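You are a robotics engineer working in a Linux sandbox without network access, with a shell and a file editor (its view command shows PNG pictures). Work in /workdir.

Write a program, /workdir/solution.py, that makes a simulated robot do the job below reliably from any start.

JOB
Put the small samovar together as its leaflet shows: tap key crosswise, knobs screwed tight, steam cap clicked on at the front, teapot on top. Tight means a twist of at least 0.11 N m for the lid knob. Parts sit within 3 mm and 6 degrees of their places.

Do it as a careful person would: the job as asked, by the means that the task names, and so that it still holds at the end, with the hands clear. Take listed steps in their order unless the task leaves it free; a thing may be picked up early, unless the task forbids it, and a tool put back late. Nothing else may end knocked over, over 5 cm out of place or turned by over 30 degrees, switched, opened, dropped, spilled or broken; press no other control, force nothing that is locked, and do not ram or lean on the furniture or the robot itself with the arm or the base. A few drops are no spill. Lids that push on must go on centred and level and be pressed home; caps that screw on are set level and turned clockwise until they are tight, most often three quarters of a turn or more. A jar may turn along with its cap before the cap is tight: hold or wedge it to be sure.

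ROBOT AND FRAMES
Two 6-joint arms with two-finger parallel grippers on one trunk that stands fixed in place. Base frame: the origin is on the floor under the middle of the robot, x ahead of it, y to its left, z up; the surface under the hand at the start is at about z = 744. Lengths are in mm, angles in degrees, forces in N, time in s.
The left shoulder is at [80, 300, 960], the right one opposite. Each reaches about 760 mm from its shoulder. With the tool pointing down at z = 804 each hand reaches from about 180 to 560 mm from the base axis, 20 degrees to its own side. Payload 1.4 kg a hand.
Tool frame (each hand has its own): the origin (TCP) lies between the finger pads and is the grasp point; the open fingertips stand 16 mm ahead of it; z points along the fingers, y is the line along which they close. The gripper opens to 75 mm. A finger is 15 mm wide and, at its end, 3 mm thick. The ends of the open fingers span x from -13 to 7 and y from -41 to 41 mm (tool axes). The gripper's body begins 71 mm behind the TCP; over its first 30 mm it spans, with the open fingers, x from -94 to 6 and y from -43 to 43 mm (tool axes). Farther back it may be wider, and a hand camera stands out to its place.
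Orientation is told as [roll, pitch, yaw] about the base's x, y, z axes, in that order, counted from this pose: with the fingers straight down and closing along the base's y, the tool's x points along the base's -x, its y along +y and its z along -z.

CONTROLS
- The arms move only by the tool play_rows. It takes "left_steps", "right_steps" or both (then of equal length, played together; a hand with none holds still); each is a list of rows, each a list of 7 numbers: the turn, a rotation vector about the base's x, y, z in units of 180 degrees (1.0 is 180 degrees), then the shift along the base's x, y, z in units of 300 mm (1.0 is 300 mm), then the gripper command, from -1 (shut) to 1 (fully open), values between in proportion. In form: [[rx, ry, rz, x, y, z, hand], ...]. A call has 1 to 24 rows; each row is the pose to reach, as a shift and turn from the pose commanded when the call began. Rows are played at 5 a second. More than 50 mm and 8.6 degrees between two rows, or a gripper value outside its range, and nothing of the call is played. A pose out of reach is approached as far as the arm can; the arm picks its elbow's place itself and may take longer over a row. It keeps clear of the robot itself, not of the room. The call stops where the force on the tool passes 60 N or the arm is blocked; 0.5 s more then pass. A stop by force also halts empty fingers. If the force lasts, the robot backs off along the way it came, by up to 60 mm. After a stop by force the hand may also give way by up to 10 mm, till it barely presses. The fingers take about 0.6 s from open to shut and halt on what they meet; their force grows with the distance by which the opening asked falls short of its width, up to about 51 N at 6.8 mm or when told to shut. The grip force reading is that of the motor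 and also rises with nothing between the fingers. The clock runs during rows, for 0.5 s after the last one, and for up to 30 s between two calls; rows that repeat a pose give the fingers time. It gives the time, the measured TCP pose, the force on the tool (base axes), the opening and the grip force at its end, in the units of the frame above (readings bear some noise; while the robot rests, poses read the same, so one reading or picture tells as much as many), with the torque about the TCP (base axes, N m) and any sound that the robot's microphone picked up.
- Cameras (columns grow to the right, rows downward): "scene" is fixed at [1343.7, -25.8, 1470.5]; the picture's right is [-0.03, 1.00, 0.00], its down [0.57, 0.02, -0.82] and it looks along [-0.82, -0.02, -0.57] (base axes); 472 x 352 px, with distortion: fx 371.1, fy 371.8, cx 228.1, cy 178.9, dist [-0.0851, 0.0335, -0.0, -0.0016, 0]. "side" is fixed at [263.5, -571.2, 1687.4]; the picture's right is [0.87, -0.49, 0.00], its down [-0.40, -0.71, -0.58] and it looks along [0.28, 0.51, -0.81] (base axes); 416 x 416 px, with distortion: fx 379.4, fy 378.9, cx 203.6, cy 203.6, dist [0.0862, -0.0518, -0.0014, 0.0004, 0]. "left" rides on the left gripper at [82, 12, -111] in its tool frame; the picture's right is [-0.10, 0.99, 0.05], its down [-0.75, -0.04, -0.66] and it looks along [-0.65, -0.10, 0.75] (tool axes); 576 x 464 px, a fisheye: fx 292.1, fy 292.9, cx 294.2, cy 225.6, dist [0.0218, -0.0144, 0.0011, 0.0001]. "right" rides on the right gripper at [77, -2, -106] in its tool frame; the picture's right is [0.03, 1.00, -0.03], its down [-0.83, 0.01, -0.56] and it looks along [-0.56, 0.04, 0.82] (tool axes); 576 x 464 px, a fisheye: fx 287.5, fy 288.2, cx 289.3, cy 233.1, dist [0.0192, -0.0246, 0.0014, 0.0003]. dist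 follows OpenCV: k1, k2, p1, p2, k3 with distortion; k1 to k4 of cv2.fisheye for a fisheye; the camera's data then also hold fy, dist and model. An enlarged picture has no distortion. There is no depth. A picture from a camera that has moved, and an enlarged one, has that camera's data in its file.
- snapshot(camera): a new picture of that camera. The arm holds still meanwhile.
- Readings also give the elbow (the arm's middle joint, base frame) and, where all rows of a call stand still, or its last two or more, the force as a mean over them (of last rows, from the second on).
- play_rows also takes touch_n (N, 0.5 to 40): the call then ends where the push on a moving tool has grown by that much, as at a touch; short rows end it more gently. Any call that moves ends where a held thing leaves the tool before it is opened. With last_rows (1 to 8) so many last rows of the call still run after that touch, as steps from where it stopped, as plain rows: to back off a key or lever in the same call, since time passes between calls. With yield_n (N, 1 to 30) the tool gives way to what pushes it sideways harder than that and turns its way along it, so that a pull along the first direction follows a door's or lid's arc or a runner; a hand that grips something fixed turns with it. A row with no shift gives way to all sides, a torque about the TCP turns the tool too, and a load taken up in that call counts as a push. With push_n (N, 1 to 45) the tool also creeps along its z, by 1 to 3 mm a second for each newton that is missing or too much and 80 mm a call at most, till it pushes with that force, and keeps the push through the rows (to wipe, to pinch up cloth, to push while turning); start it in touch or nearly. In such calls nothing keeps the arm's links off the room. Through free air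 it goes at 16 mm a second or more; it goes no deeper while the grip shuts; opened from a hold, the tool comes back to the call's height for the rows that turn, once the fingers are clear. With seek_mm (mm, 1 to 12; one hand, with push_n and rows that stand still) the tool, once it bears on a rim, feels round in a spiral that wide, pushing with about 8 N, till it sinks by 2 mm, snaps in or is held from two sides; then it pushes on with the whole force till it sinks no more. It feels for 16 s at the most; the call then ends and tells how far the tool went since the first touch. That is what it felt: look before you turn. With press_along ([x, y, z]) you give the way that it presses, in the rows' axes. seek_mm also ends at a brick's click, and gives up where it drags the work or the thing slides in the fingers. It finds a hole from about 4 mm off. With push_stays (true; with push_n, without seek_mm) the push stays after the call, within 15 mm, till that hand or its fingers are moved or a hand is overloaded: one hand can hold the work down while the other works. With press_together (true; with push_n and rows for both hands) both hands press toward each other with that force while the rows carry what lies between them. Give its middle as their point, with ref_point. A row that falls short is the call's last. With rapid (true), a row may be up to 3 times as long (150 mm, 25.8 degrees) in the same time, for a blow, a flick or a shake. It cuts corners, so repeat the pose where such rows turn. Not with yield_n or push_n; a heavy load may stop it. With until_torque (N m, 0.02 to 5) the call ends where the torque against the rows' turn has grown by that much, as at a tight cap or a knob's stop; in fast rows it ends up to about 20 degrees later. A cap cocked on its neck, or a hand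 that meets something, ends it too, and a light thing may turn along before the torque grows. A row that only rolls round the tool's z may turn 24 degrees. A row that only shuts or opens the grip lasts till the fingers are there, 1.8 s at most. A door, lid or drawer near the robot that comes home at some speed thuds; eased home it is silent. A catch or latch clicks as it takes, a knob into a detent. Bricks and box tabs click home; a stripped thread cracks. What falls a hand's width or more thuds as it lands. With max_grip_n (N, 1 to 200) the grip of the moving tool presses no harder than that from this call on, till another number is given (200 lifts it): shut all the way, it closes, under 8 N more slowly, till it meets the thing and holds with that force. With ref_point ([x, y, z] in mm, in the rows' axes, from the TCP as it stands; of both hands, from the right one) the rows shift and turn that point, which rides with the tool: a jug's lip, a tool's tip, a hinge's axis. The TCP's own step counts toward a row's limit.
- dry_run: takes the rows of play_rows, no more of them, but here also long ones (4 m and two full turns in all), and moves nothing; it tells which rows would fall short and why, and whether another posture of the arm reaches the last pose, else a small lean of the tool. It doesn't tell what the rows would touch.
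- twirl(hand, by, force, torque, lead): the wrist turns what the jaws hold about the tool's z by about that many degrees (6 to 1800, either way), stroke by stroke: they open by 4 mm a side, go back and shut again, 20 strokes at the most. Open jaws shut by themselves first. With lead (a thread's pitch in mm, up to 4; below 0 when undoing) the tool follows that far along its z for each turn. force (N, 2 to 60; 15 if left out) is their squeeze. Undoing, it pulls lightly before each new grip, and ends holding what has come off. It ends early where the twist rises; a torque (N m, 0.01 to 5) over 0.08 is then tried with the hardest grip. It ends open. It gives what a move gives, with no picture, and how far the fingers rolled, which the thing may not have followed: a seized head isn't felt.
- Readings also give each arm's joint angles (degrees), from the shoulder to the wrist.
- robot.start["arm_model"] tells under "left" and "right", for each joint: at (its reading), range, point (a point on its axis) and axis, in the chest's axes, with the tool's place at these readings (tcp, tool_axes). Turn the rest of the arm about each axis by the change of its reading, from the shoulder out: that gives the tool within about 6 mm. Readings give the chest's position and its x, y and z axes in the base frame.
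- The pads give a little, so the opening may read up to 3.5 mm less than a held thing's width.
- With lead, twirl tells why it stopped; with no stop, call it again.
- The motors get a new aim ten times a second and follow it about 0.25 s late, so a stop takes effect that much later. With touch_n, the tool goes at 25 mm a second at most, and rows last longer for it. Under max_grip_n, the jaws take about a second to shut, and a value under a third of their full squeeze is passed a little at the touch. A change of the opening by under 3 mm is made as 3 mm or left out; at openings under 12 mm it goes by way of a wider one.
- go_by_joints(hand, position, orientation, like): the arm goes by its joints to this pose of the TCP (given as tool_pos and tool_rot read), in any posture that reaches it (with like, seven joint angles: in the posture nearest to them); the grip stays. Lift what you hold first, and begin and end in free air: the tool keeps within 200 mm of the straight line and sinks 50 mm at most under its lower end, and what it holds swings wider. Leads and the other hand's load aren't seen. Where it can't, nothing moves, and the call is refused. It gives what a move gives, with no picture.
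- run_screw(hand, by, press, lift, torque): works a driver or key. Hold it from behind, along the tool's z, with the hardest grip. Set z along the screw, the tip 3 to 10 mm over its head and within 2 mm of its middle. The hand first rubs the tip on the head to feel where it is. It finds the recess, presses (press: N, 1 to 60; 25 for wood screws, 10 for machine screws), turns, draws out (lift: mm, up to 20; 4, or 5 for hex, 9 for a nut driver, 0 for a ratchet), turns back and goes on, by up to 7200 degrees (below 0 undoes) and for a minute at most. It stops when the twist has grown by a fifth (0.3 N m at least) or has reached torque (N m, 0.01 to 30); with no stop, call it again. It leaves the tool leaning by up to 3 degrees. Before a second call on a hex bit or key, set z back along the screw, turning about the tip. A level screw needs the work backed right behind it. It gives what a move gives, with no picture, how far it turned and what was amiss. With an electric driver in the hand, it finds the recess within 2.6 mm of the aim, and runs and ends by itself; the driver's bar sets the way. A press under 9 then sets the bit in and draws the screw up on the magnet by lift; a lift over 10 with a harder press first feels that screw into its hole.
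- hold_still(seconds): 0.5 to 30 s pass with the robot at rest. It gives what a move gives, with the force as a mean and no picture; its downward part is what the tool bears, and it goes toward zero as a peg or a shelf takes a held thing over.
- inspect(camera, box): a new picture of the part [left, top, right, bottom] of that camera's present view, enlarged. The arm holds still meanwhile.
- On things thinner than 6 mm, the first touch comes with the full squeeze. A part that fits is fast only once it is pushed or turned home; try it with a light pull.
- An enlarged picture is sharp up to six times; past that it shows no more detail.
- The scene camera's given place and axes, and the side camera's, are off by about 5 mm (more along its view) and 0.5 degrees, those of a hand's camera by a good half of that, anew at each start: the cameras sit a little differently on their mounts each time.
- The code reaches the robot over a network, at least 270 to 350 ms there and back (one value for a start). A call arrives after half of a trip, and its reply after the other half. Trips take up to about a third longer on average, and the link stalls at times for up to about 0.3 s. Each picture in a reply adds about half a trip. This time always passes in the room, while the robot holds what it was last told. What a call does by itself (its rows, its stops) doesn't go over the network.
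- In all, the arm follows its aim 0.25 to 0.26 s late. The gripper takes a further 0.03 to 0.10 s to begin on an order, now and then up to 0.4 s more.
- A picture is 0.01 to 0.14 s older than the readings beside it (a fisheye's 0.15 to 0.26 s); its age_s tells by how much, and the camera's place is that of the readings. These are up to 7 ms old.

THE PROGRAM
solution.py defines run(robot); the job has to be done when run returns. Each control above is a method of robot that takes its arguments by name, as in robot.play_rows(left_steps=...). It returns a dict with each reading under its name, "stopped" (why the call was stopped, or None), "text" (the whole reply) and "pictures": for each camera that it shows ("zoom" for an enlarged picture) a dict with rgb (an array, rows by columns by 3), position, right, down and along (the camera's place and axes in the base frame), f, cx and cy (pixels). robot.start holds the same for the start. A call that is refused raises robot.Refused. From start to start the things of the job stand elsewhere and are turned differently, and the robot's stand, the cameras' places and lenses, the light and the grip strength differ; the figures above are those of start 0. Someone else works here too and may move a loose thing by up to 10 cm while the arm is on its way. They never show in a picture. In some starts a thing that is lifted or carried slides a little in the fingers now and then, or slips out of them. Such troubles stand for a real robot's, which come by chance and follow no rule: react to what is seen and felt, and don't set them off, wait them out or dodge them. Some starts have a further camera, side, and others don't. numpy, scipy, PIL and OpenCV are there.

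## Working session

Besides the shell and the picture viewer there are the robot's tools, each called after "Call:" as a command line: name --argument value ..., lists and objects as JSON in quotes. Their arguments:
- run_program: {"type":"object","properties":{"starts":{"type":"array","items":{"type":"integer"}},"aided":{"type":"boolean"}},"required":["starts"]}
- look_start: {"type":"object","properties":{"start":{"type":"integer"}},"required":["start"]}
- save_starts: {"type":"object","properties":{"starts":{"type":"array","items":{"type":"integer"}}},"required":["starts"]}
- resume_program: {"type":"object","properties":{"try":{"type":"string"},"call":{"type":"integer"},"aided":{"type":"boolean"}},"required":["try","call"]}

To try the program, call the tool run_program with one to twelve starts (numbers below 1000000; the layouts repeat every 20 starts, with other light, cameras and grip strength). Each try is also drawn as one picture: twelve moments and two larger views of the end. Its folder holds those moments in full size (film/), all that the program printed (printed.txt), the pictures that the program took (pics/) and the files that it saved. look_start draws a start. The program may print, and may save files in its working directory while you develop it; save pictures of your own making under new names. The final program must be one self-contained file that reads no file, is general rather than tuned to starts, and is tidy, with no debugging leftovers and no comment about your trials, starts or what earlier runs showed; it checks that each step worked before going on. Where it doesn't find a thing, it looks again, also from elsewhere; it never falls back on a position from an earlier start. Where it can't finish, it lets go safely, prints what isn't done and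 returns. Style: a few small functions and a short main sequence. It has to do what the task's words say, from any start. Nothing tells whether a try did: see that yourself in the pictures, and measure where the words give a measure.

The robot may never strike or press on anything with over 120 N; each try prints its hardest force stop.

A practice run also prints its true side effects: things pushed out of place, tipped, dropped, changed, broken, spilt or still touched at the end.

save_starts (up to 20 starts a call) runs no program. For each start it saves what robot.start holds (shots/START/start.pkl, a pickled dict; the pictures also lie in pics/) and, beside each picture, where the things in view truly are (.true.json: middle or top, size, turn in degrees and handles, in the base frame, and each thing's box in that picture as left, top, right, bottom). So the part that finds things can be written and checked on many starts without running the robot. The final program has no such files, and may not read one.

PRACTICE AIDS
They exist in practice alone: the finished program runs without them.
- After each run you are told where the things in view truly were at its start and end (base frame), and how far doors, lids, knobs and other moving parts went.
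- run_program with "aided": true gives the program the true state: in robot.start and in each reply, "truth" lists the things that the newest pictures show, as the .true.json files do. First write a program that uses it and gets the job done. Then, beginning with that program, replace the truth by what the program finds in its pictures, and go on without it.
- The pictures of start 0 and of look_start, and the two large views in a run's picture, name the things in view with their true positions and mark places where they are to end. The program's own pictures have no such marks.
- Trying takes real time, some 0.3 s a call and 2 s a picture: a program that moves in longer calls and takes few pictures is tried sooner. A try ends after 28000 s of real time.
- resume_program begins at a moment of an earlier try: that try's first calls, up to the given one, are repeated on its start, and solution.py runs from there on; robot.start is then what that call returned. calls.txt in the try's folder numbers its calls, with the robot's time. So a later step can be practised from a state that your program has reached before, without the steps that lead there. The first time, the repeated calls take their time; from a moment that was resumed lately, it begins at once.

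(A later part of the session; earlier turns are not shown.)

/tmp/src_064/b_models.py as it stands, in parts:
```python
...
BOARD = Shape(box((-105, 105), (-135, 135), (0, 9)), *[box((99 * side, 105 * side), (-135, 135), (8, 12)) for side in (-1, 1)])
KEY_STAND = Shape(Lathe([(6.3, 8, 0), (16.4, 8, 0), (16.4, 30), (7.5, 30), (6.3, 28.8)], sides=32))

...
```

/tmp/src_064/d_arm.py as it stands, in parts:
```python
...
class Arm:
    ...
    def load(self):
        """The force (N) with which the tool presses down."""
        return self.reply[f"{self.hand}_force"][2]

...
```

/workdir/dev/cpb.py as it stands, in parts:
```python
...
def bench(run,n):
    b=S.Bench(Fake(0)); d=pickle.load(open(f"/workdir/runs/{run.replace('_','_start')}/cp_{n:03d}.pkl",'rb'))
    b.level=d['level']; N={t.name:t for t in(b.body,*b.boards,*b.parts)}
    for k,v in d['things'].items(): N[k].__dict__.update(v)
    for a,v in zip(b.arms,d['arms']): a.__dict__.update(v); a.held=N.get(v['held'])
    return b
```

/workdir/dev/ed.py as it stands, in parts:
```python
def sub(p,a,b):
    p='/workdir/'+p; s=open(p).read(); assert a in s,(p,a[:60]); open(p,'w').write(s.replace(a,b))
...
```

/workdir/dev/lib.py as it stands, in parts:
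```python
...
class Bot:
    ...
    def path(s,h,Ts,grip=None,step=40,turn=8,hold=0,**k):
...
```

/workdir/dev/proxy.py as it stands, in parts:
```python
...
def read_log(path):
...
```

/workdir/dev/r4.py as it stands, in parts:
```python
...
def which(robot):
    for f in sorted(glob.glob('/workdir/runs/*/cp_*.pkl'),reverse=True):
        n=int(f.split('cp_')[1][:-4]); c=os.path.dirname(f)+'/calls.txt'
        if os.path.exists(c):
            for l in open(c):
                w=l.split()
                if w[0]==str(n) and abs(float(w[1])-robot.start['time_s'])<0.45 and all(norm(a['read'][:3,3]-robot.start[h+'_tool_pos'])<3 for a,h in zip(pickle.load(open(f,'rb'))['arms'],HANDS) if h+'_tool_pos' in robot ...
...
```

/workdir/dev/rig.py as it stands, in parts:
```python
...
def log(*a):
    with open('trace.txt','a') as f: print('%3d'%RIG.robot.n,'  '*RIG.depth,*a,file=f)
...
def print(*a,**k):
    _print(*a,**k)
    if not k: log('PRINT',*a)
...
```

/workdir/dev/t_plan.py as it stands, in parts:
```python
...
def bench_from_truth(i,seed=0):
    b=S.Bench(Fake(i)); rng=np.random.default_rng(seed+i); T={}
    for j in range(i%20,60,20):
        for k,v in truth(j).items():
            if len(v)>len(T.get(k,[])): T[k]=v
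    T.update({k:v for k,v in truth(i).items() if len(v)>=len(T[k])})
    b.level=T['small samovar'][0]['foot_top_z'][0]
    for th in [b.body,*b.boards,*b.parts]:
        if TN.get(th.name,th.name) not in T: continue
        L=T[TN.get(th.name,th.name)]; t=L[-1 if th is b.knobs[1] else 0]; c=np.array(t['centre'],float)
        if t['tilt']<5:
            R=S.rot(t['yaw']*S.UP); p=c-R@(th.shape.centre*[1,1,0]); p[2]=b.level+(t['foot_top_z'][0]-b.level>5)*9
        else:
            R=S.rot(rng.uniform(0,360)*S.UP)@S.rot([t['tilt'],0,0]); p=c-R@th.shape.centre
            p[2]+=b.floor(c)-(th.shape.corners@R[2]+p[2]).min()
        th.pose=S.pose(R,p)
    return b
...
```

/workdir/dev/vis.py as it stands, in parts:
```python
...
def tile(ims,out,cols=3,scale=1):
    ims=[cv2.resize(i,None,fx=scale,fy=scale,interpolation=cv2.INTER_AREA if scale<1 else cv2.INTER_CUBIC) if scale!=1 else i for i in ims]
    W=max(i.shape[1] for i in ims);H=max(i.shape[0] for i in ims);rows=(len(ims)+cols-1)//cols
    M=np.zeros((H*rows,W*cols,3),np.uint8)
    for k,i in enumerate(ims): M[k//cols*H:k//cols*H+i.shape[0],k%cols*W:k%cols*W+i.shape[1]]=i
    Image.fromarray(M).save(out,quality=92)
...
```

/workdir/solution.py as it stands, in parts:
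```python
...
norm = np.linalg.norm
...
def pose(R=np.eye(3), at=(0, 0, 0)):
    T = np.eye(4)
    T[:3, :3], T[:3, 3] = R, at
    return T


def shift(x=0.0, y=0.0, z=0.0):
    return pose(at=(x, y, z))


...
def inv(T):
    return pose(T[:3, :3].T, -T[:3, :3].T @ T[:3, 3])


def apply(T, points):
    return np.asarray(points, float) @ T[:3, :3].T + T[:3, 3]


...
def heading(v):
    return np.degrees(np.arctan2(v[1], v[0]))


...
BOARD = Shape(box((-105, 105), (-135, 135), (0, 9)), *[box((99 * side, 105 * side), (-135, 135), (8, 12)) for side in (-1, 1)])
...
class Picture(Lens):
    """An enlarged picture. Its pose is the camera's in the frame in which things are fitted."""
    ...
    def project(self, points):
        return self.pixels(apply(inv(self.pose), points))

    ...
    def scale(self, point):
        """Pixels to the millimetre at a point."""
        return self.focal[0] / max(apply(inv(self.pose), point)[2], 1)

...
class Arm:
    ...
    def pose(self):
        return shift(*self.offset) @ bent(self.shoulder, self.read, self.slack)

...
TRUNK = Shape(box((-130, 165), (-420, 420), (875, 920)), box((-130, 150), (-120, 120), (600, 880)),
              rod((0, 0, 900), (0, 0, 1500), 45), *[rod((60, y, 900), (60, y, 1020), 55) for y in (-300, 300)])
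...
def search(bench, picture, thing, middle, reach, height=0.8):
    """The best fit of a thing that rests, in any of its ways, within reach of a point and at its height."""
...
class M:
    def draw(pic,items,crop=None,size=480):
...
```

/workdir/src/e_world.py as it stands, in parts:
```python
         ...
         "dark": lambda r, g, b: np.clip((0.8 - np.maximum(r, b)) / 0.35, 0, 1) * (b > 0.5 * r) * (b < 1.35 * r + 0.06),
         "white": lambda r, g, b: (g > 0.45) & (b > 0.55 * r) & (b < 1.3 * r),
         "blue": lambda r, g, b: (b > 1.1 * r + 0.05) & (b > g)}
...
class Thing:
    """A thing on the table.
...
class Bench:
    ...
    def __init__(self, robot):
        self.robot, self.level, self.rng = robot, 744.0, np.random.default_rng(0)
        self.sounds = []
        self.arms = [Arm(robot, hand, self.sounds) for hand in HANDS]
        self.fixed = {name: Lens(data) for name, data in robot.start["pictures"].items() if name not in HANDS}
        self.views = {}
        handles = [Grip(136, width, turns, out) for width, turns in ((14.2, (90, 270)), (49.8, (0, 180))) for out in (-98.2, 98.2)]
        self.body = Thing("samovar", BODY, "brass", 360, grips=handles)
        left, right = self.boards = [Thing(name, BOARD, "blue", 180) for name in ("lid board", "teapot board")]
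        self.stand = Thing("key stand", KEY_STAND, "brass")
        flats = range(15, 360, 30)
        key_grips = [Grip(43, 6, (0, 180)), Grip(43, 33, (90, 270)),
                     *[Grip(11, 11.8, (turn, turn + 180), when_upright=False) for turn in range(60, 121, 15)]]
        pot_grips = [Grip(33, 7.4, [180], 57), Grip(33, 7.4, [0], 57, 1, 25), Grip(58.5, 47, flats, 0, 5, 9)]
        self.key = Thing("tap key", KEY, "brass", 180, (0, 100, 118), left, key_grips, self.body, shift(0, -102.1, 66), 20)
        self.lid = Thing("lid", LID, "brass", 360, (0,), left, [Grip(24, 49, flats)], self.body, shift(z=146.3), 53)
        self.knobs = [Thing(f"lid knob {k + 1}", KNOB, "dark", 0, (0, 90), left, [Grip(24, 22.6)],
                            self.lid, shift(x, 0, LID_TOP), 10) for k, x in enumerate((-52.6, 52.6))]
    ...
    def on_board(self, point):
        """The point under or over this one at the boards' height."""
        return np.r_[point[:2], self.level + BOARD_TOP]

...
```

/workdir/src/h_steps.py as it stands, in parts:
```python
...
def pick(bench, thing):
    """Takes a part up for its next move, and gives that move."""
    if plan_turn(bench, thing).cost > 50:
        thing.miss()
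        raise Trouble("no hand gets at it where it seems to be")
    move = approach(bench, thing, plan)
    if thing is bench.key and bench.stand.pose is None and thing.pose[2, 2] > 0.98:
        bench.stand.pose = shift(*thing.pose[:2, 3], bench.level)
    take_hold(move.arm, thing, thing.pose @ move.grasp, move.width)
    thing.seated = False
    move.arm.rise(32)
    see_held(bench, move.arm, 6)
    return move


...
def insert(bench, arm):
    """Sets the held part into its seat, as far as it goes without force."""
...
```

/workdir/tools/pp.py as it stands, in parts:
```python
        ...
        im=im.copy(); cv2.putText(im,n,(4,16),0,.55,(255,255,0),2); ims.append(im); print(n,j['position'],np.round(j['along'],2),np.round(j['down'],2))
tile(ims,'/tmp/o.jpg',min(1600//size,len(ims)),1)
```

```bash
cd /workdir; cat dev/cpb.py; python - <<'E'
import sys,pickle,numpy as np
np.set_printoptions(precision=1,suppress=True,linewidth=200)
def show(run,a,b,h,names):
    f=open(f'runs/{run}/log.pks','rb')
    while 1:
        try: e=pickle.load(f)
        except EOFError: break
        if 'st' in e and a<=e['n']<=b:
            s=e['st']; print(e['n'],e['call'][:4],s[h+'_tool_pos'],s[h+'_tool_rot'],'F',s[h+'_force'],'M',s[h+'_moment'],'J',s.get(h+'_joint angles'),[(t['centre'],t['yaw'],t['tilt']) for t in e.get('truth') or [] if t['name'] in names])
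show('066_start173',286,292,'left',['samovar lid board'])
show('066_start173',366,371,'left',['samovar lid board'])
show('066_start161',226,233,'right',['lid knob'])
show('066_start163',518,530,'left',['steam cap','small samovar lid'])
E
```

```text
"""bench from a checkpoint, offline (plain or rig build)"""
import os; os.environ['OPENBLAS_NUM_THREADS']='1'
import sys; sys.path[:0]=['/workdir/dev','/workdir']
import solution as S, numpy as np, pickle
from t_find import Fake
np.set_printoptions(precision=1,suppress=True,linewidth=200)
S.Arm.find_fingers=lambda s:None
if hasattr(S,'log'): S.log=lambda *a:None
def bench(run,n):
    b=S.Bench(Fake(0)); d=pickle.load(open(f"/workdir/runs/{run.replace('_','_start')}/cp_{n:03d}.pkl",'rb'))
    b.level=d['level']; N={t.name:t for t in(b.body,*b.boards,*b.parts)}
    for k,v in d['things'].items(): N[k].__dict__.update(v)
    for a,v in zip(b.arms,d['arms']): a.__dict__.update(v); a.held=N.get(v['held'])
    return b
286 play [282.5, 425.6, 792.9] [1.9, 35.3, -98.4] F [0.5, 1.5, -0.9] M [0.0, -0.03, 0.0] J [1.2, 17.3, 0.0, 155.5, -0.2, 124.7, -100.1] [([374.0, 373.0, 758.0], -79.0, 0)]
287 insp [282.5, 425.6, 792.9] [1.9, 35.3, -98.4] F [0.5, 1.5, -0.9] M [0.0, -0.03, 0.0] J [1.2, 17.3, 0.0, 155.5, -0.2, 124.7, -100.1] [([374.0, 373.0, 758.0], -79.0, 0)]
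288 play [284.7, 425.7, 791.2] [2.3, 35.5, -98.0] F [-0.6, -0.1, -0.6] M [-0.02, 0.02, 0.01] J [1.3, 18.2, 0.0, 155.3, -0.9, 124.9, -99.7] [([374.0, 373.0, 758.0], -79.0, 0)]
289 play [293.3, 431.2, 783.8] [5.1, 35.8, -96.3] F [-3.5, -0.6, 11.9] M [-1.5, -0.13, -0.3] J [-0.3, 21.3, 0.0, 155.3, -7.3, 124.6, -101.5] [([384.0, 376.0, 758.0], -79.0, 0)]
290 play [299.0, 432.5, 786.4] [6.4, 37.9, -94.8] F [-5.4, -1.6, 21.6] M [-2.36, -0.15, -0.53] J [0.5, 22.6, 0.0, 154.4, -8.4, 126.9, -100.4] [([392.0, 379.0, 758.0], -79.0, 0)]
291 play [299.4, 432.8, 786.9] [7.3, 37.5, -94.7] F [1.2, 0.0, -2.5] M [-0.1, -0.03, 0.0] J [0.1, 21.9, 0.0, 155.1, -9.5, 126.2, -101.2] [([392.0, 379.0, 758.0], -79.0, 0)]
292 play [304.6, 427.3, 804.4] [8.9, 36.6, -94.4] F [2.1, 0.8, -0.3] M [-0.04, 0.13, -0.02] J [0.9, 15.8, 0.0, 154.7, -4.0, 125.3, -100.7] [([392.0, 379.0, 758.0], -79.0, 0)]
366 play [318.5, 441.5, 791.0] [1.8, 35.1, -96.9] F [0.3, 0.0, -0.8] M [0.01, 0.03, 0.0] J [-2.7, 22.5, 0.0, 146.6, 2.0, 124.2, -103.0] [([424.0, 389.0, 758.0], -78.0, 0)]
367 play [320.1, 447.5, 776.8] [2.0, 35.3, -96.8] F [-1.4, 0.4, 0.9] M [0.02, 0.01, -0.05] J [-4.1, 26.5, 0.0, 146.7, -3.3, 124.0, -104.7] [([425.0, 389.0, 758.0], -77.0, 0)]
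368 play [319.7, 448.0, 776.1] [1.4, 35.8, -96.9] F [-0.4, -0.4, -1.1] M [-0.04, 0.04, 0.02] J [-3.9, 27.2, 0.0, 146.2, -2.8, 124.7, -104.2] [([425.0, 388.0, 758.0], -77.0, 0)]
369 play [319.9, 447.8, 772.3] [1.3, 35.8, -97.0] F [0.0, -0.7, -0.3] M [0.02, -0.04, 0.0] J [-3.9, 28.4, 0.0, 146.1, -3.7, 124.8, -104.2] [([425.0, 388.0, 758.0], -77.0, 0)]
370 play [320.4, 447.9, 772.5] [1.5, 36.0, -96.9] F [-0.1, 0.7, 0.4] M [-0.01, 0.0, 0.01] J [-3.8, 28.4, 0.0, 146.1, -3.9, 124.9, -104.1] [([425.0, 388.0, 758.0], -77.0, 0)]
371 play [319.7, 448.8, 803.6] [2.2, 36.0, -96.8] F [0.7, 0.0, -1.3] M [0.01, -0.05, 0.05] J [-4.1, 19.6, 0.0, 146.7, 3.3, 124.7, -104.8] [([425.0, 388.0, 758.0], -77.0, 0)]
226 insp [314.1, 276.4, 804.5] [16.8, 30.0, -42.6] F [-1.0, -2.0, 0.6] M [-0.02, -0.04, 0.0] J [56.3, 75.8, 0.0, 36.2, 44.5, 64.6, 108.7] [([295.0, 300.0, 759.0], 116.0, 90), ([315.0, 277.0, 759.0], 37.0, 90)]
227 play [314.1, 278.4, 804.0] [17.4, 30.3, -42.0] F [-2.2, -2.3, 0.0] M [0.05, -0.07, -0.01] J [56.3, 76.1, 0.0, 36.1, 43.9, 64.3, 108.6] [([295.0, 300.0, 759.0], 116.0, 90), ([315.0, 277.0, 759.0], 37.0, 90)]
228 play [311.6, 283.5, 786.2] [17.4, 30.8, -42.0] F [-2.6, -4.0, -0.1] M [0.02, 0.03, 0.01] J [56.7, 79.3, 0.0, 34.0, 42.5, 64.1, 109.2] [([295.0, 300.0, 759.0], 116.0, 90), ([315.0, 277.0, 759.0], 37.0, 90)]
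229 play [311.9, 283.8, 786.0] [17.5, 30.4, -41.9] F [-3.5, -3.9, 1.8] M [0.03, 0.04, 0.0] J [56.8, 79.5, 0.0, 33.5, 42.8, 64.4, 109.1] [([295.0, 300.0, 759.0], 116.0, 90), ([315.0, 277.0, 759.0], 37.0, 90)]
230 play [311.0, 283.1, 785.4] [17.1, 30.6, -42.2] F [-0.4, -0.7, 1.7] M [-0.15, 0.02, -0.03] J [56.8, 79.5, 0.0, 33.5, 43.0, 64.2, 109.2] [([295.0, 300.0, 759.0], 116.0, 90), ([315.0, 277.0, 759.0], 37.0, 90)]
231 play [310.8, 282.9, 785.2] [17.0, 30.6, -42.2] F [1.0, -0.1, 3.0] M [-0.23, -0.01, -0.03] J [56.8, 79.5, 0.0, 33.6, 43.0, 64.2, 109.3] [([295.0, 300.0, 759.0], 116.0, 90), ([315.0, 277.0, 759.0], 37.0, 90)]
232 play [311.5, 283.0, 784.7] [16.7, 30.4, -42.3] F [-0.9, -0.8, 1.9] M [-0.07, 0.06, -0.06] J [56.7, 80.3, 0.0, 31.9, 44.2, 64.3, 109.1] [([295.0, 300.0, 759.0], 116.0, 90), ([315.0, 277.0, 759.0], 37.0, 90)]
233 play [311.6, 284.1, 786.3] [17.1, 30.5, -41.9] F [3.9, 5.0, -0.2] M [-0.17, -0.02, -0.03] J [56.8, 80.6, 0.0, 31.1, 44.5, 64.2, 108.9] [([295.0, 300.0, 759.0], 116.0, 90), ([315.0, 277.0, 759.0], 37.0, 90)]
518 insp [448.1, 116.7, 941.4] [0.7, -37.6, -97.7] F [-0.3, 0.6, -0.8] M [-0.01, -0.05, -0.05] J [16.5, 29.6, 0.0, 77.8, 65.0, 53.1, -78.4] [([492.0, 106.0, 899.0], -91.0, 0), ([444.0, 107.0, 907.0], -11.0, 0)]
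519 play [448.1, 116.1, 938.6] [0.4, -37.5, -97.4] F [4.7, 0.0, 1.2] M [0.04, -0.01, -0.02] J [16.6, 29.9, 0.0, 78.0, 64.6, 53.1, -78.2] [([492.0, 106.0, 899.0], -91.0, 0), ([444.0, 107.0, 907.0], -11.0, 0)]
520 play [447.2, 110.4, 920.6] [0.3, -37.6, -97.2] F [-0.4, -0.4, -0.3] M [-0.01, 0.0, 0.02] J [17.4, 30.4, 0.0, 81.3, 60.2, 53.2, -77.1] [([494.0, 107.0, 899.0], -50.0, 0), ([444.0, 47.0, 896.0], -78.0, 146)]
521 play [445.9, 110.7, 917.9] [-0.1, -37.5, -97.5] F [-1.7, -0.2, -0.2] M [0.01, -0.01, 0.0] J [17.4, 30.6, 0.0, 81.6, 60.3, 53.2, -77.6] [([494.0, 107.0, 899.0], -50.0, 0), ([444.0, 47.0, 896.0], -78.0, 147)]
522 play [446.5, 110.6, 919.4] [0.1, -37.5, -97.5] F [-0.2, 0.3, -0.2] M [-0.01, 0.02, -0.02] J [17.4, 30.6, 0.0, 81.3, 60.6, 53.2, -77.6] [([494.0, 107.0, 899.0], -50.0, 0), ([444.0, 47.0, 896.0], -78.0, 147)]
523 play [446.3, 110.3, 919.6] [0.1, -37.5, -97.6] F [3.9, -1.1, 1.5] M [0.07, 0.09, 0.07] J [17.4, 30.6, 0.0, 81.3, 60.6, 53.2, -77.7] [([494.0, 107.0, 899.0], -50.0, 0), ([444.0, 47.0, 896.0], -78.0, 147)]
524 play [446.5, 110.9, 919.4] [0.0, -37.5, -97.5] F [-0.7, -0.2, 0.0] M [0.0, 0.04, 0.01] J [17.3, 30.6, 0.0, 81.3, 60.6, 53.2, -77.6] [([494.0, 107.0, 899.0], -50.0, 0), ([444.0, 47.0, 896.0], -78.0, 147)]
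525 play [454.3, 115.1, 934.5] [1.5, -38.1, -98.4] F [-1.7, -0.2, -0.8] M [0.1, 0.06, 0.0] J [16.3, 30.8, 0.0, 77.7, 63.5, 52.6, -78.9] [([494.0, 107.0, 899.0], -50.0, 0), ([444.0, 47.0, 896.0], -78.0, 147)]
526 play [448.1, 127.3, 984.4] [-0.1, -37.6, -97.6] F [-1.1, -0.4, -1.3] M [0.04, -0.02, -0.01] J [15.0, 30.4, 0.0, 66.8, 77.3, 52.7, -80.8] [([494.0, 107.0, 899.0], -50.0, 0), ([444.0, 47.0, 896.0], -78.0, 147)]
527 play [251.9, 618.2, 1062.1] [-1.8, -24.9, 58.6] F [3.1, 3.7, 2.9] M [-0.03, -0.02, -0.03] J [-59.8, 11.2, 0.0, 74.2, 69.8, 87.7, -1.2] [([494.0, 107.0, 899.0], -50.0, 0), ([444.0, 47.0, 896.0], -78.0, 147)]
528 play [246.8, 629.0, 1064.4] [-1.9, -24.6, 62.0] F [-1.8, -4.5, -4.1] M [0.05, -0.06, -0.03] J [-61.2, 13.2, 0.0, 71.1, 71.1, 88.4, 0.7] [([494.0, 107.0, 899.0], -50.0, 0), ([444.0, 47.0, 896.0], -78.0, 147)]
529 play [247.3, 629.9, 1063.7] [-1.9, -24.7, 61.9] F [-0.1, -1.1, -1.4] M [0.0, 0.03, 0.02] J [-61.2, 13.3, 0.0, 71.2, 70.8, 88.4, 0.6] [([494.0, 107.0, 899.0], -50.0, 0), ([444.0, 47.0, 896.0], -78.0, 147)]
530 play [247.3, 629.8, 1063.7] [-1.9, -24.7, 61.9] F [-0.4, -1.3, -0.6] M [0.02, 0.0, -0.04] J [-61.2, 13.3, 0.0, 71.2, 70.8, 88.4, 0.6] [([494.0, 107.0, 899.0], -50.0, 0), ([444.0, 47.0, 896.0], -78.0, 147)]
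```

```bash
cd /workdir; sed -i 's/for t in(b.body,\*b.boards/for t in(b.body,b.stand,*b.boards/' dev/cpb.py; cat > dev/t_tmp.py <<'E'
from cpb import *
from solution import *
from proxy import read_log
from vis import tile
b=bench('066_173',281); print('stand',b.stand.pose[:3,3],'board',b.boards[0].pose[:3,3],heading(b.boards[0].pose[:,0]),'rel',apply(inv(b.boards[0].pose),b.stand.pose[:3,3]),'knob',b.knobs[1].centre)
L=read_log('/workdir/runs/066_start173/log.pks'); ims=[]
print([(e['n'],e['cam']) for e in L if 'pic' in e and (e['n']<40 or 295<e['n']<308)])
for e in L:
    if 'pic' in e and e['call']=='inspect' and e['n'] in (11,302):
        p=Picture(e['pic']); ims.append(M.draw(p,[(b.stand.shape,b.stand.pose),(BOARD,b.boards[0].pose)],size=800))
L=read_log('/workdir/runs/066_start163/log.pks')
last=None
for e in L:
    for t in e.get('truth') or []:
        if t['name']=='steam cap' and e['n']>515 and (last is None or norm(np.subtract(t['centre'],last))>2): print(e['n'],t['centre'],t['tilt'],t['size'],t['foot_top_z']); last=t['centre']
print([(e['n'],e['cam']) for e in L if 'pic' in e and 515<e['n']<560])
k=0
for e in L:
    if 'pic' in e and e['n']>525 and e['cam'] in('left','right') and k<2:
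        k+=1; ims.append(cv2.resize(e['pic']['rgb'][::-1,::-1],(800,800)))
tile(ims,'/tmp/o.jpg',2,1)
E
cd dev; python t_tmp.py
```

```text
stand [291.1 273.4 751.4] board [369.6 373.5 751.4] -79.25123699357354 rel [ 83.7 -95.8  -0. ] knob [282.7 441.7 771.9]
[(1, 'left'), (2, 'left'), (3, 'right'), (4, 'right'), (7, 'scene'), (8, 'scene'), (9, 'side'), (10, 'side'), (11, 'scene'), (12, 'side'), (13, 'scene'), (14, 'side'), (15, 'scene'), (16, 'scene'), (17, 'side'), (19, 'right'), (21, 'right'), (24, 'right'), (27, 'right'), (32, 'right'), (34, 'right'), (35, 'right'), (36, 'right'), (39, 'right'), (298, 'scene'), (299, 'scene'), (300, 'side'), (301, 'side'), (302, 'scene'), (303, 'side'), (304, 'scene'), (305, 'side'), (306, 'scene'), (307, 'scene')]
516 [444.0, 107.0, 907.0] 0 [19.0, 19.0, 19.0] [898.0, 917.0]
520 [444.0, 47.0, 896.0] 146 [19.0, 19.0, 19.0] [882.0, 911.0]
531 [445.0, 51.0, 897.0] 148 [19.0, 19.0, 19.0] [882.0, 911.0]
532 [239.0, -144.0, 506.0] 131 [19.0, 19.0, 19.0] [492.0, 521.0]
533 [624.0, -1285.0, 7.0] 90 [19.0, 19.0, 19.0] [-6.0, 20.0]
[(518, 'left'), (536, 'scene'), (537, 'scene'), (538, 'side'), (539, 'side'), (540, 'scene'), (541, 'side'), (542, 'scene'), (543, 'side'), (544, 'scene'), (547, 'right'), (550, 'right'), (558, 'left'), (559, 'left')]
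```

View /tmp/o.jpg

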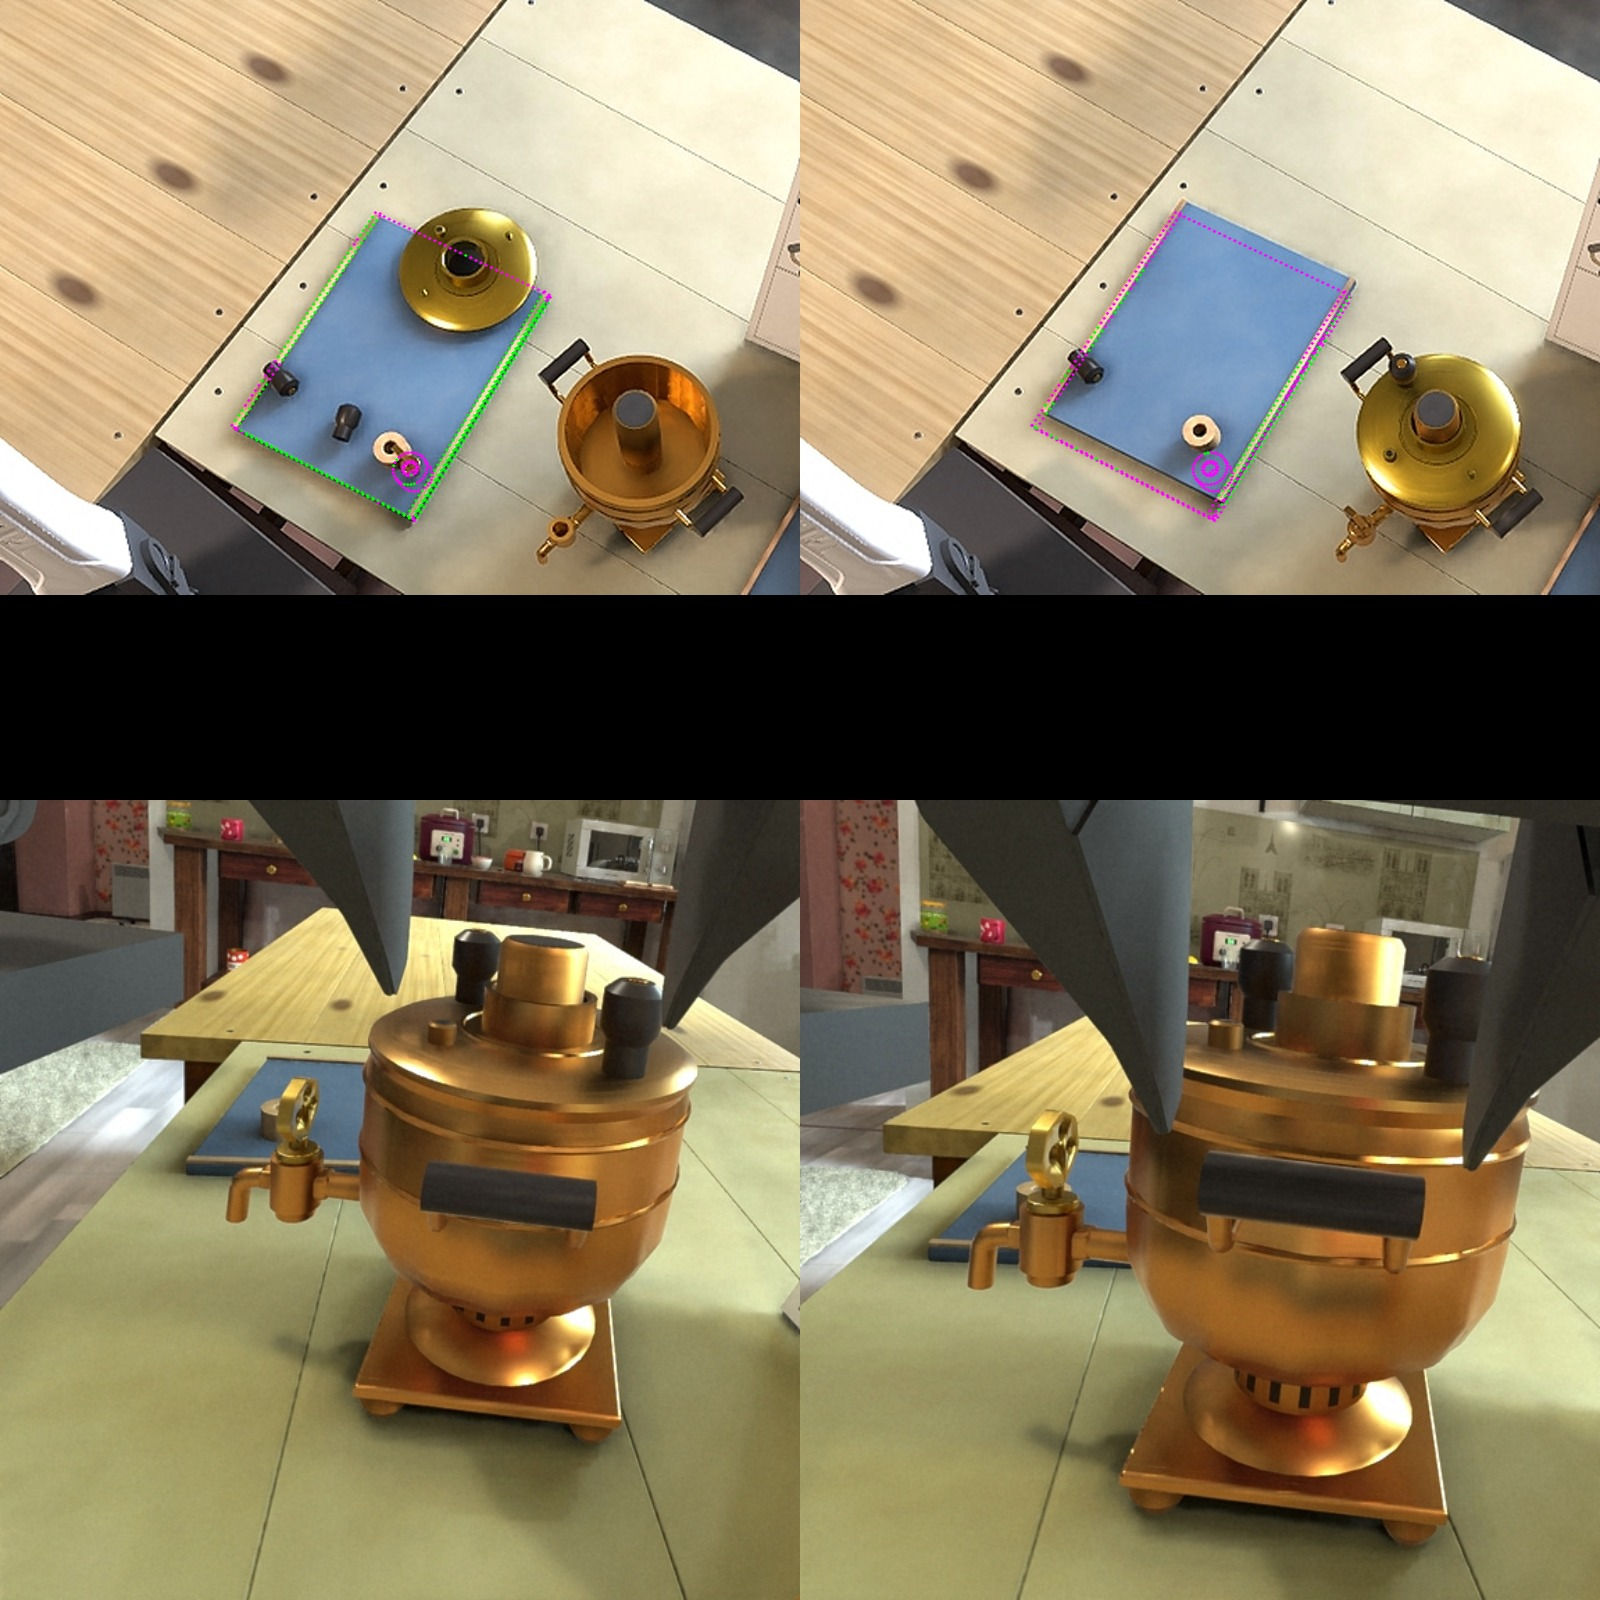

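```bash
cd /workdir; python - <<'E'
import sys; sys.path.insert(0,'dev')
from ed import *
if '(6.3, 8, 0)' in open('src/b_models.py').read():
    sub('src/b_models.py','[(6.3, 8, 0), (16.4, 8, 0), (16.4, 30), (7.5, 30), (6.3, 28.8)]','[(6.3, 0, 0), (16.4, 0), (16.4, 21), (7.5, 21), (6.3, 19.8)]')
    sub('src/e_world.py','Thing("key stand", KEY_STAND, "brass")','Thing("key stand", KEY_STAND, "wood", home=left)')
    sub('src/e_world.py','''         "white": lambda''','''         "wood": lambda r, g, b: (r > 0.55) & (b < 0.95 * r) & (b > 0.3 * r),
         "white": lambda''')
    sub('src/h_steps.py','''    if thing is bench.key and bench.stand.pose is None and thing.pose[2, 2] > 0.98:
        bench.stand.pose = shift(*thing.pose[:2, 3], bench.level)
''','''    if thing is bench.key and bench.stand.pose is None and thing.pose[2, 2] > 0.98:  # the key has hidden its stand
        bench.stand.pose = shift(*bench.on_board(thing.centre))
''')
E
tools/build.sh dev/rig.py dev/r1.py; ls runs/*/log.pks | cut -d/ -f2 | tr '\n' ' ' | sed 's/_start/_/g'
cat > dev/t_stand.py <<'E'
from cpb import *
from solution import *
from vis import tile
import glob,time
ims=[]
for run in sys.argv[2:]:
    d='/workdir/runs/'+run.replace('_','_start'); n=int(sorted(glob.glob(d+'/cp_*.pkl'))[0][-7:-4]); b=bench(run,n); b.stand.pose=None
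    L=[]; f=open(d+'/log.pks','rb')
    while not L or L[-1].get('n',0)<n: L.append(pickle.load(f))
    place=b.on_board(b.boards[0].centre); fits=[]; t=time.time()
    for cam in ('scene','side'):
        ps=[Picture({**e['pic'],'rgb':cv2.imdecode(e['pic']['rgb'],1)}) for e in L if e['call']=='inspect' and e['cam']==cam]
        if not ps: continue
        p=min(ps,key=lambda p:norm(p.project(place)/p.size-.5)-.02*p.scale(place)); p.blockers=[(TRUNK,np.eye(4))]
        fits.append((search(b,p,b.stand,place,150),p))
    k=b.key.pose
    print(run,'key',None if k is None else (apply(inv(b.boards[0].pose),k[:3,3])[:2],round(k[2,2],1)),*['| %.2f %s'%(f.match,apply(inv(b.boards[0].pose),f.pose[:3,3])[:2] if f.match else '') for f,p in fits],'%.0fs'%(time.time()-t),flush=True)
    f,p=max(fits,key=lambda x:x[0].match+.001*x[1].scale(place)); im=M.draw(p,[(KEY_STAND,f.pose)] if f.match else [],size=max(p.rgb.shape))
    u,v=p.project(place).astype(int); r=int(170*p.scale(place)); im=np.pad(im,((r,r),(r,r),(0,0)))[v:v+2*r,u:u+2*r]
    im=cv2.resize(im,(320,320)); cv2.putText(im,'%s %.2f'%(run,f.match),(4,16),0,.55,(255,0,0),2); ims.append(im)
pickle.dump(ims,open(sys.argv[1],'wb'))
E
cd dev; (python t_stand.py /tmp/a.pkl 066_156 066_157 066_158 066_159 066_160 066_161 066_162 066_163 066_164 066_166 066_173 066_174 > /tmp/a.txt 2>&1 &  python t_stand.py /tmp/b.pkl 057_124 057_125 057_130 057_132 057_136 057_137 057_138 057_139 057_140 057_141 057_142 057_143 > /tmp/b.txt 2>&1; wait); cat /tmp/a.txt /tmp/b.txt
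```

```text
010_0 010_1 010_12 010_14 010_17 010_18 010_2 010_3 010_4 010_6 010_8 010_9 011_7 012_7 013_14 013_7 014_14 015_14 016_14 017_14 018_14 018_3 018_8 019_3 020_14 020_3 020_8 021_14 021_3 021_8 022_3 023_0 023_12 023_15 023_4 023_7 023_9 024_4 025_4 026_4 027_4 028_0 028_12 028_15 028_4 028_7 028_8 029_0 029_1 029_12 029_13 029_21 029_4 029_41 029_5 029_8 029_9 030_13 032_61 032_62 032_63 032_64 032_66 032_70 032_71 032_74 032_76 032_77 032_78 032_79 033_61 033_62 033_64 033_71 033_74 033_80 033_85 033_87 033_88 033_89 033_92 033_93 034_62 035_62 036_62 037_61 037_64 037_65 037_67 037_68 037_72 037_73 037_75 037_80 037_88 037_89 037_92 038_64 039_89 040_75 042_100 042_101 042_110 043_101 044_101 045_101 046_101 047_101 048_101 049_101 050_101 051_101 052_20 052_24 052_29 052_31 052_35 052_38 053_100 053_101 054_112 054_113 054_114 054_115 054_116 054_117 054_118 054_119 054_120 054_121 054_122 054_123 055_22 055_29 055_33 057_124 057_125 057_130 057_132 057_136 057_137 057_138 057_139 057_140 057_141 057_142 057_143 058_141 059_124 060_125 061_142 062_124 063_142 065_146 066_156 066_157 066_158 066_159 066_160 066_161 066_162 066_163 066_164 066_166 066_173 066_174 066_156 key (array([ 54.8, -55.3]), np.float64(1.0)) | 0.56 [ 55.6 -86.2] | 0.44 [ 55.7 -94.3] 0s
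066_157 key (array([ 84. , -97.5]), np.float64(1.0)) | 0.63 [ 55.3 -84.7] | 0.61 [ 58.8 -89.8] 0s
066_158 key (array([ 49.7, -87.4]), np.float64(1.0)) | 0.00  | 0.32 [-125.9 -106.3] 0s
066_159 key (array([  90.8, -117.8]), np.float64(1.0)) | 0.60 [ 56.3 -83.3] | 0.71 [ 65.9 -77.9] 0s
066_160 key (array([ 80. , -81.5]), np.float64(1.0)) | 0.51 [ 56. -86.] | 0.57 [ 46.7 -97.9] 0s
066_161 key (array([ 78.8, -52.6]), np.float64(-0.4)) | 0.49 [ 71.7 -74.4] | 0.67 [ 52.3 -86.3] 0s
066_162 key (array([ 54.9, -84.3]), np.float64(1.0)) | 0.00  | 0.00  0s
066_163 key (array([ 92.5, -68.8]), np.float64(1.0)) | 0.55 [ 61.  -84.9] | 0.00  0s
066_164 key (array([ 54.3, -84.3]), np.float64(1.0)) | 0.00  | 0.00  0s
066_166 key (array([118.4, -81. ]), np.float64(1.0)) | 0.62 [ 55.3 -85.9] | 0.45 [  44.  -101.7] 0s
066_173 key (array([ 83.8, -96.3]), np.float64(1.0)) | 0.55 [ 55.4 -86.5] | 0.54 [ 63.9 -68.9] 0s
066_174 key (array([ 59.9, -86.5]), np.float64(1.0)) | 0.12 [ 66.9 -77. ] | 0.00  0s
057_124 key (array([ 57.5, -83.4]), np.float64(1.0)) | 0.19 [ 47.5 -82.3] | 0.24 [ 43.9 -93.8] 0s
057_125 key (array([ 82.6, -78.1]), np.float64(1.0)) | 0.57 [ 55.5 -83.9] | 0.18 [ -37.1 -161.4] 0s
057_130 key (array([ 32.7, -96.4]), np.float64(1.0)) | 0.57 [ 54.7 -85. ] | 0.57 [ 66.9 -86. ] 0s
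057_132 key (array([  94.4, -115.2]), np.float64(1.0)) | 0.61 [ 56.1 -83.7] | 0.69 [ 63.2 -82.1] 0s
057_136 key (array([ 51.6, -56.5]), np.float64(1.0)) | 0.61 [ 51.5 -87. ] | 0.69 [ 49.7 -76. ] 0s
057_137 key (array([ 83.9, -97.7]), np.float64(1.0)) | 0.54 [ 55.6 -84.2] | 0.37 [ 44.3 -80. ] 0s
057_138 key (array([ 50.9, -86.9]), np.float64(1.0)) | 0.00  | 0.37 [ 66.  -76.3] 0s
057_139 key (array([  86.8, -120.4]), np.float64(1.0)) | 0.62 [ 50.7 -84.4] | 0.59 [ 50.8 -89.6] 0s
057_140 key (array([ 80.2, -80. ]), np.float64(1.0)) | 0.50 [ 56.1 -84.6] | 0.00  0s
057_141 key (array([112.7, -69.2]), np.float64(-0.2)) | 0.61 [ 55.2 -85.3] | 0.64 [ 67.  -87.9] 0s
057_142 key (array([ 53.8, -84.7]), np.float64(1.0)) | 0.00  | 0.16 [212.7 -36.9] 0s
057_143 key (array([ 91.3, -68.9]), np.float64(1.0)) | 0.62 [ 55.4 -85.3] | 0.00  0s
```

```bash
cd /workdir; grep -n "RING_BOARD\|KEY_STAND\|stand\b" /tmp/src_056/* | cut -c1-220; echo; grep -n "KEY_STAND\|\.stand\b\|wood" src/* | cut -c1-220
```

```text
/tmp/src_056/a_geometry.py:28:    """No hand can do a step where things stand now."""
/tmp/src_056/b_models.py:53:RING_BOARD = Shape(*BOARD.solids, *RING.solids)
/tmp/src_056/e_world.py:83:        left, right = self.boards = [Thing("lid board", RING_BOARD, "blue", 360), Thing("teapot board", BOARD, "blue", 180)]

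src/b_models.py:52:KEY_STAND = Shape(Lathe([(6.3, 0, 0), (16.4, 0), (16.4, 21), (7.5, 21), (6.3, 19.8)], sides=32))
src/e_world.py:9:         "wood": lambda r, g, b: (r > 0.55) & (b < 0.95 * r) & (b > 0.3 * r),
src/e_world.py:94:        self.stand = Thing("key stand", KEY_STAND, "wood", home=left)
src/e_world.py:141:        return [t for t in (self.body, self.stand, *self.boards, *self.parts)
src/e_world.py:177:        return thing is not self.key or T[2, 2] < 0.9 or self.stand.pose is None or norm(gap(T, self.stand.pose)[:2]) < 20
src/h_steps.py:207:    if thing is bench.key and bench.stand.pose is None and thing.pose[2, 2] > 0.98:  # the key has hidden its stand
src/h_steps.py:208:        bench.stand.pose = shift(*bench.on_board(thing.centre))
```

```bash
cd /workdir; grep -n -B2 -A2 "RING\b" /tmp/src_056/* | cut -c1-200; grep -n "with_boards" src/* /tmp/src_056/* | cut -c1-170
```

```text
/tmp/src_056/b_models.py-50-                       (7.4, 27.2), (3.95, 30.3), (0, 30.3)]))
/tmp/src_056/b_models.py-51-BOARD = Shape(box((-105, 105), (-135, 135), (0, 9)), *[box((99 * side, 105 * side), (-135, 135), (8, 12)) for side in (-1, 1)])
/tmp/src_056/b_models.py:52:RING = Shape(Lathe([(6.3, 8, 0), (16.4, 8, 0), (16.4, 30), (7.5, 30), (6.3, 28.8)], (51, -89, 0), sides=32))
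/tmp/src_056/b_models.py:53:RING_BOARD = Shape(*BOARD.solids, *RING.solids)
/tmp/src_056/b_models.py-54-
/tmp/src_056/b_models.py-55-
--
/tmp/src_056/e_world.py-129-        found += [(t.shape, t.goal) for t in self.parts if t.pose is None and t.last_near]
/tmp/src_056/e_world.py-130-        if not with_boards and self.boards[0].pose is not None:
/tmp/src_056/e_world.py:131:            found.append((RING, self.boards[0].pose))
/tmp/src_056/e_world.py-132-        return found
/tmp/src_056/e_world.py-133-
src/e_world.py:144:    def obstacles(self, but=(), with_boards=True):
src/e_world.py:146:        found = [(t.shape, t.pose) for t in self.standing(but) if with_boards or t not in self.boards]
src/e_world.py:159:                             for shape, T in self.obstacles([thing], with_boards=False)], 0)
src/f_plan.py:204:    others = bench.obstacles([thing], with_boards=False)
src/h_steps.py:94:    options, obstacles = [], bench.obstacles(with_boards=False)
/tmp/src_056/e_world.py:126:    def obstacles(self, but=(), with_boards=True):
/tmp/src_056/e_world.py:128:        found = [(t.shape, t.pose) for t in self.standing(but) if with_boards or t not in self.boards]
/tmp/src_056/e_world.py:130:        if not with_boards and self.boards[0].pose is not None:
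/tmp/src_056/e_world.py:144:                             for shape, T in self.obstacles([thing], with_boards=False)], 0)
/tmp/src_056/f_plan.py:203:    others = bench.obstacles([thing], with_boards=False)
/tmp/src_056/h_steps.py:88:    options, obstacles = [], bench.obstacles(with_boards=False)
```

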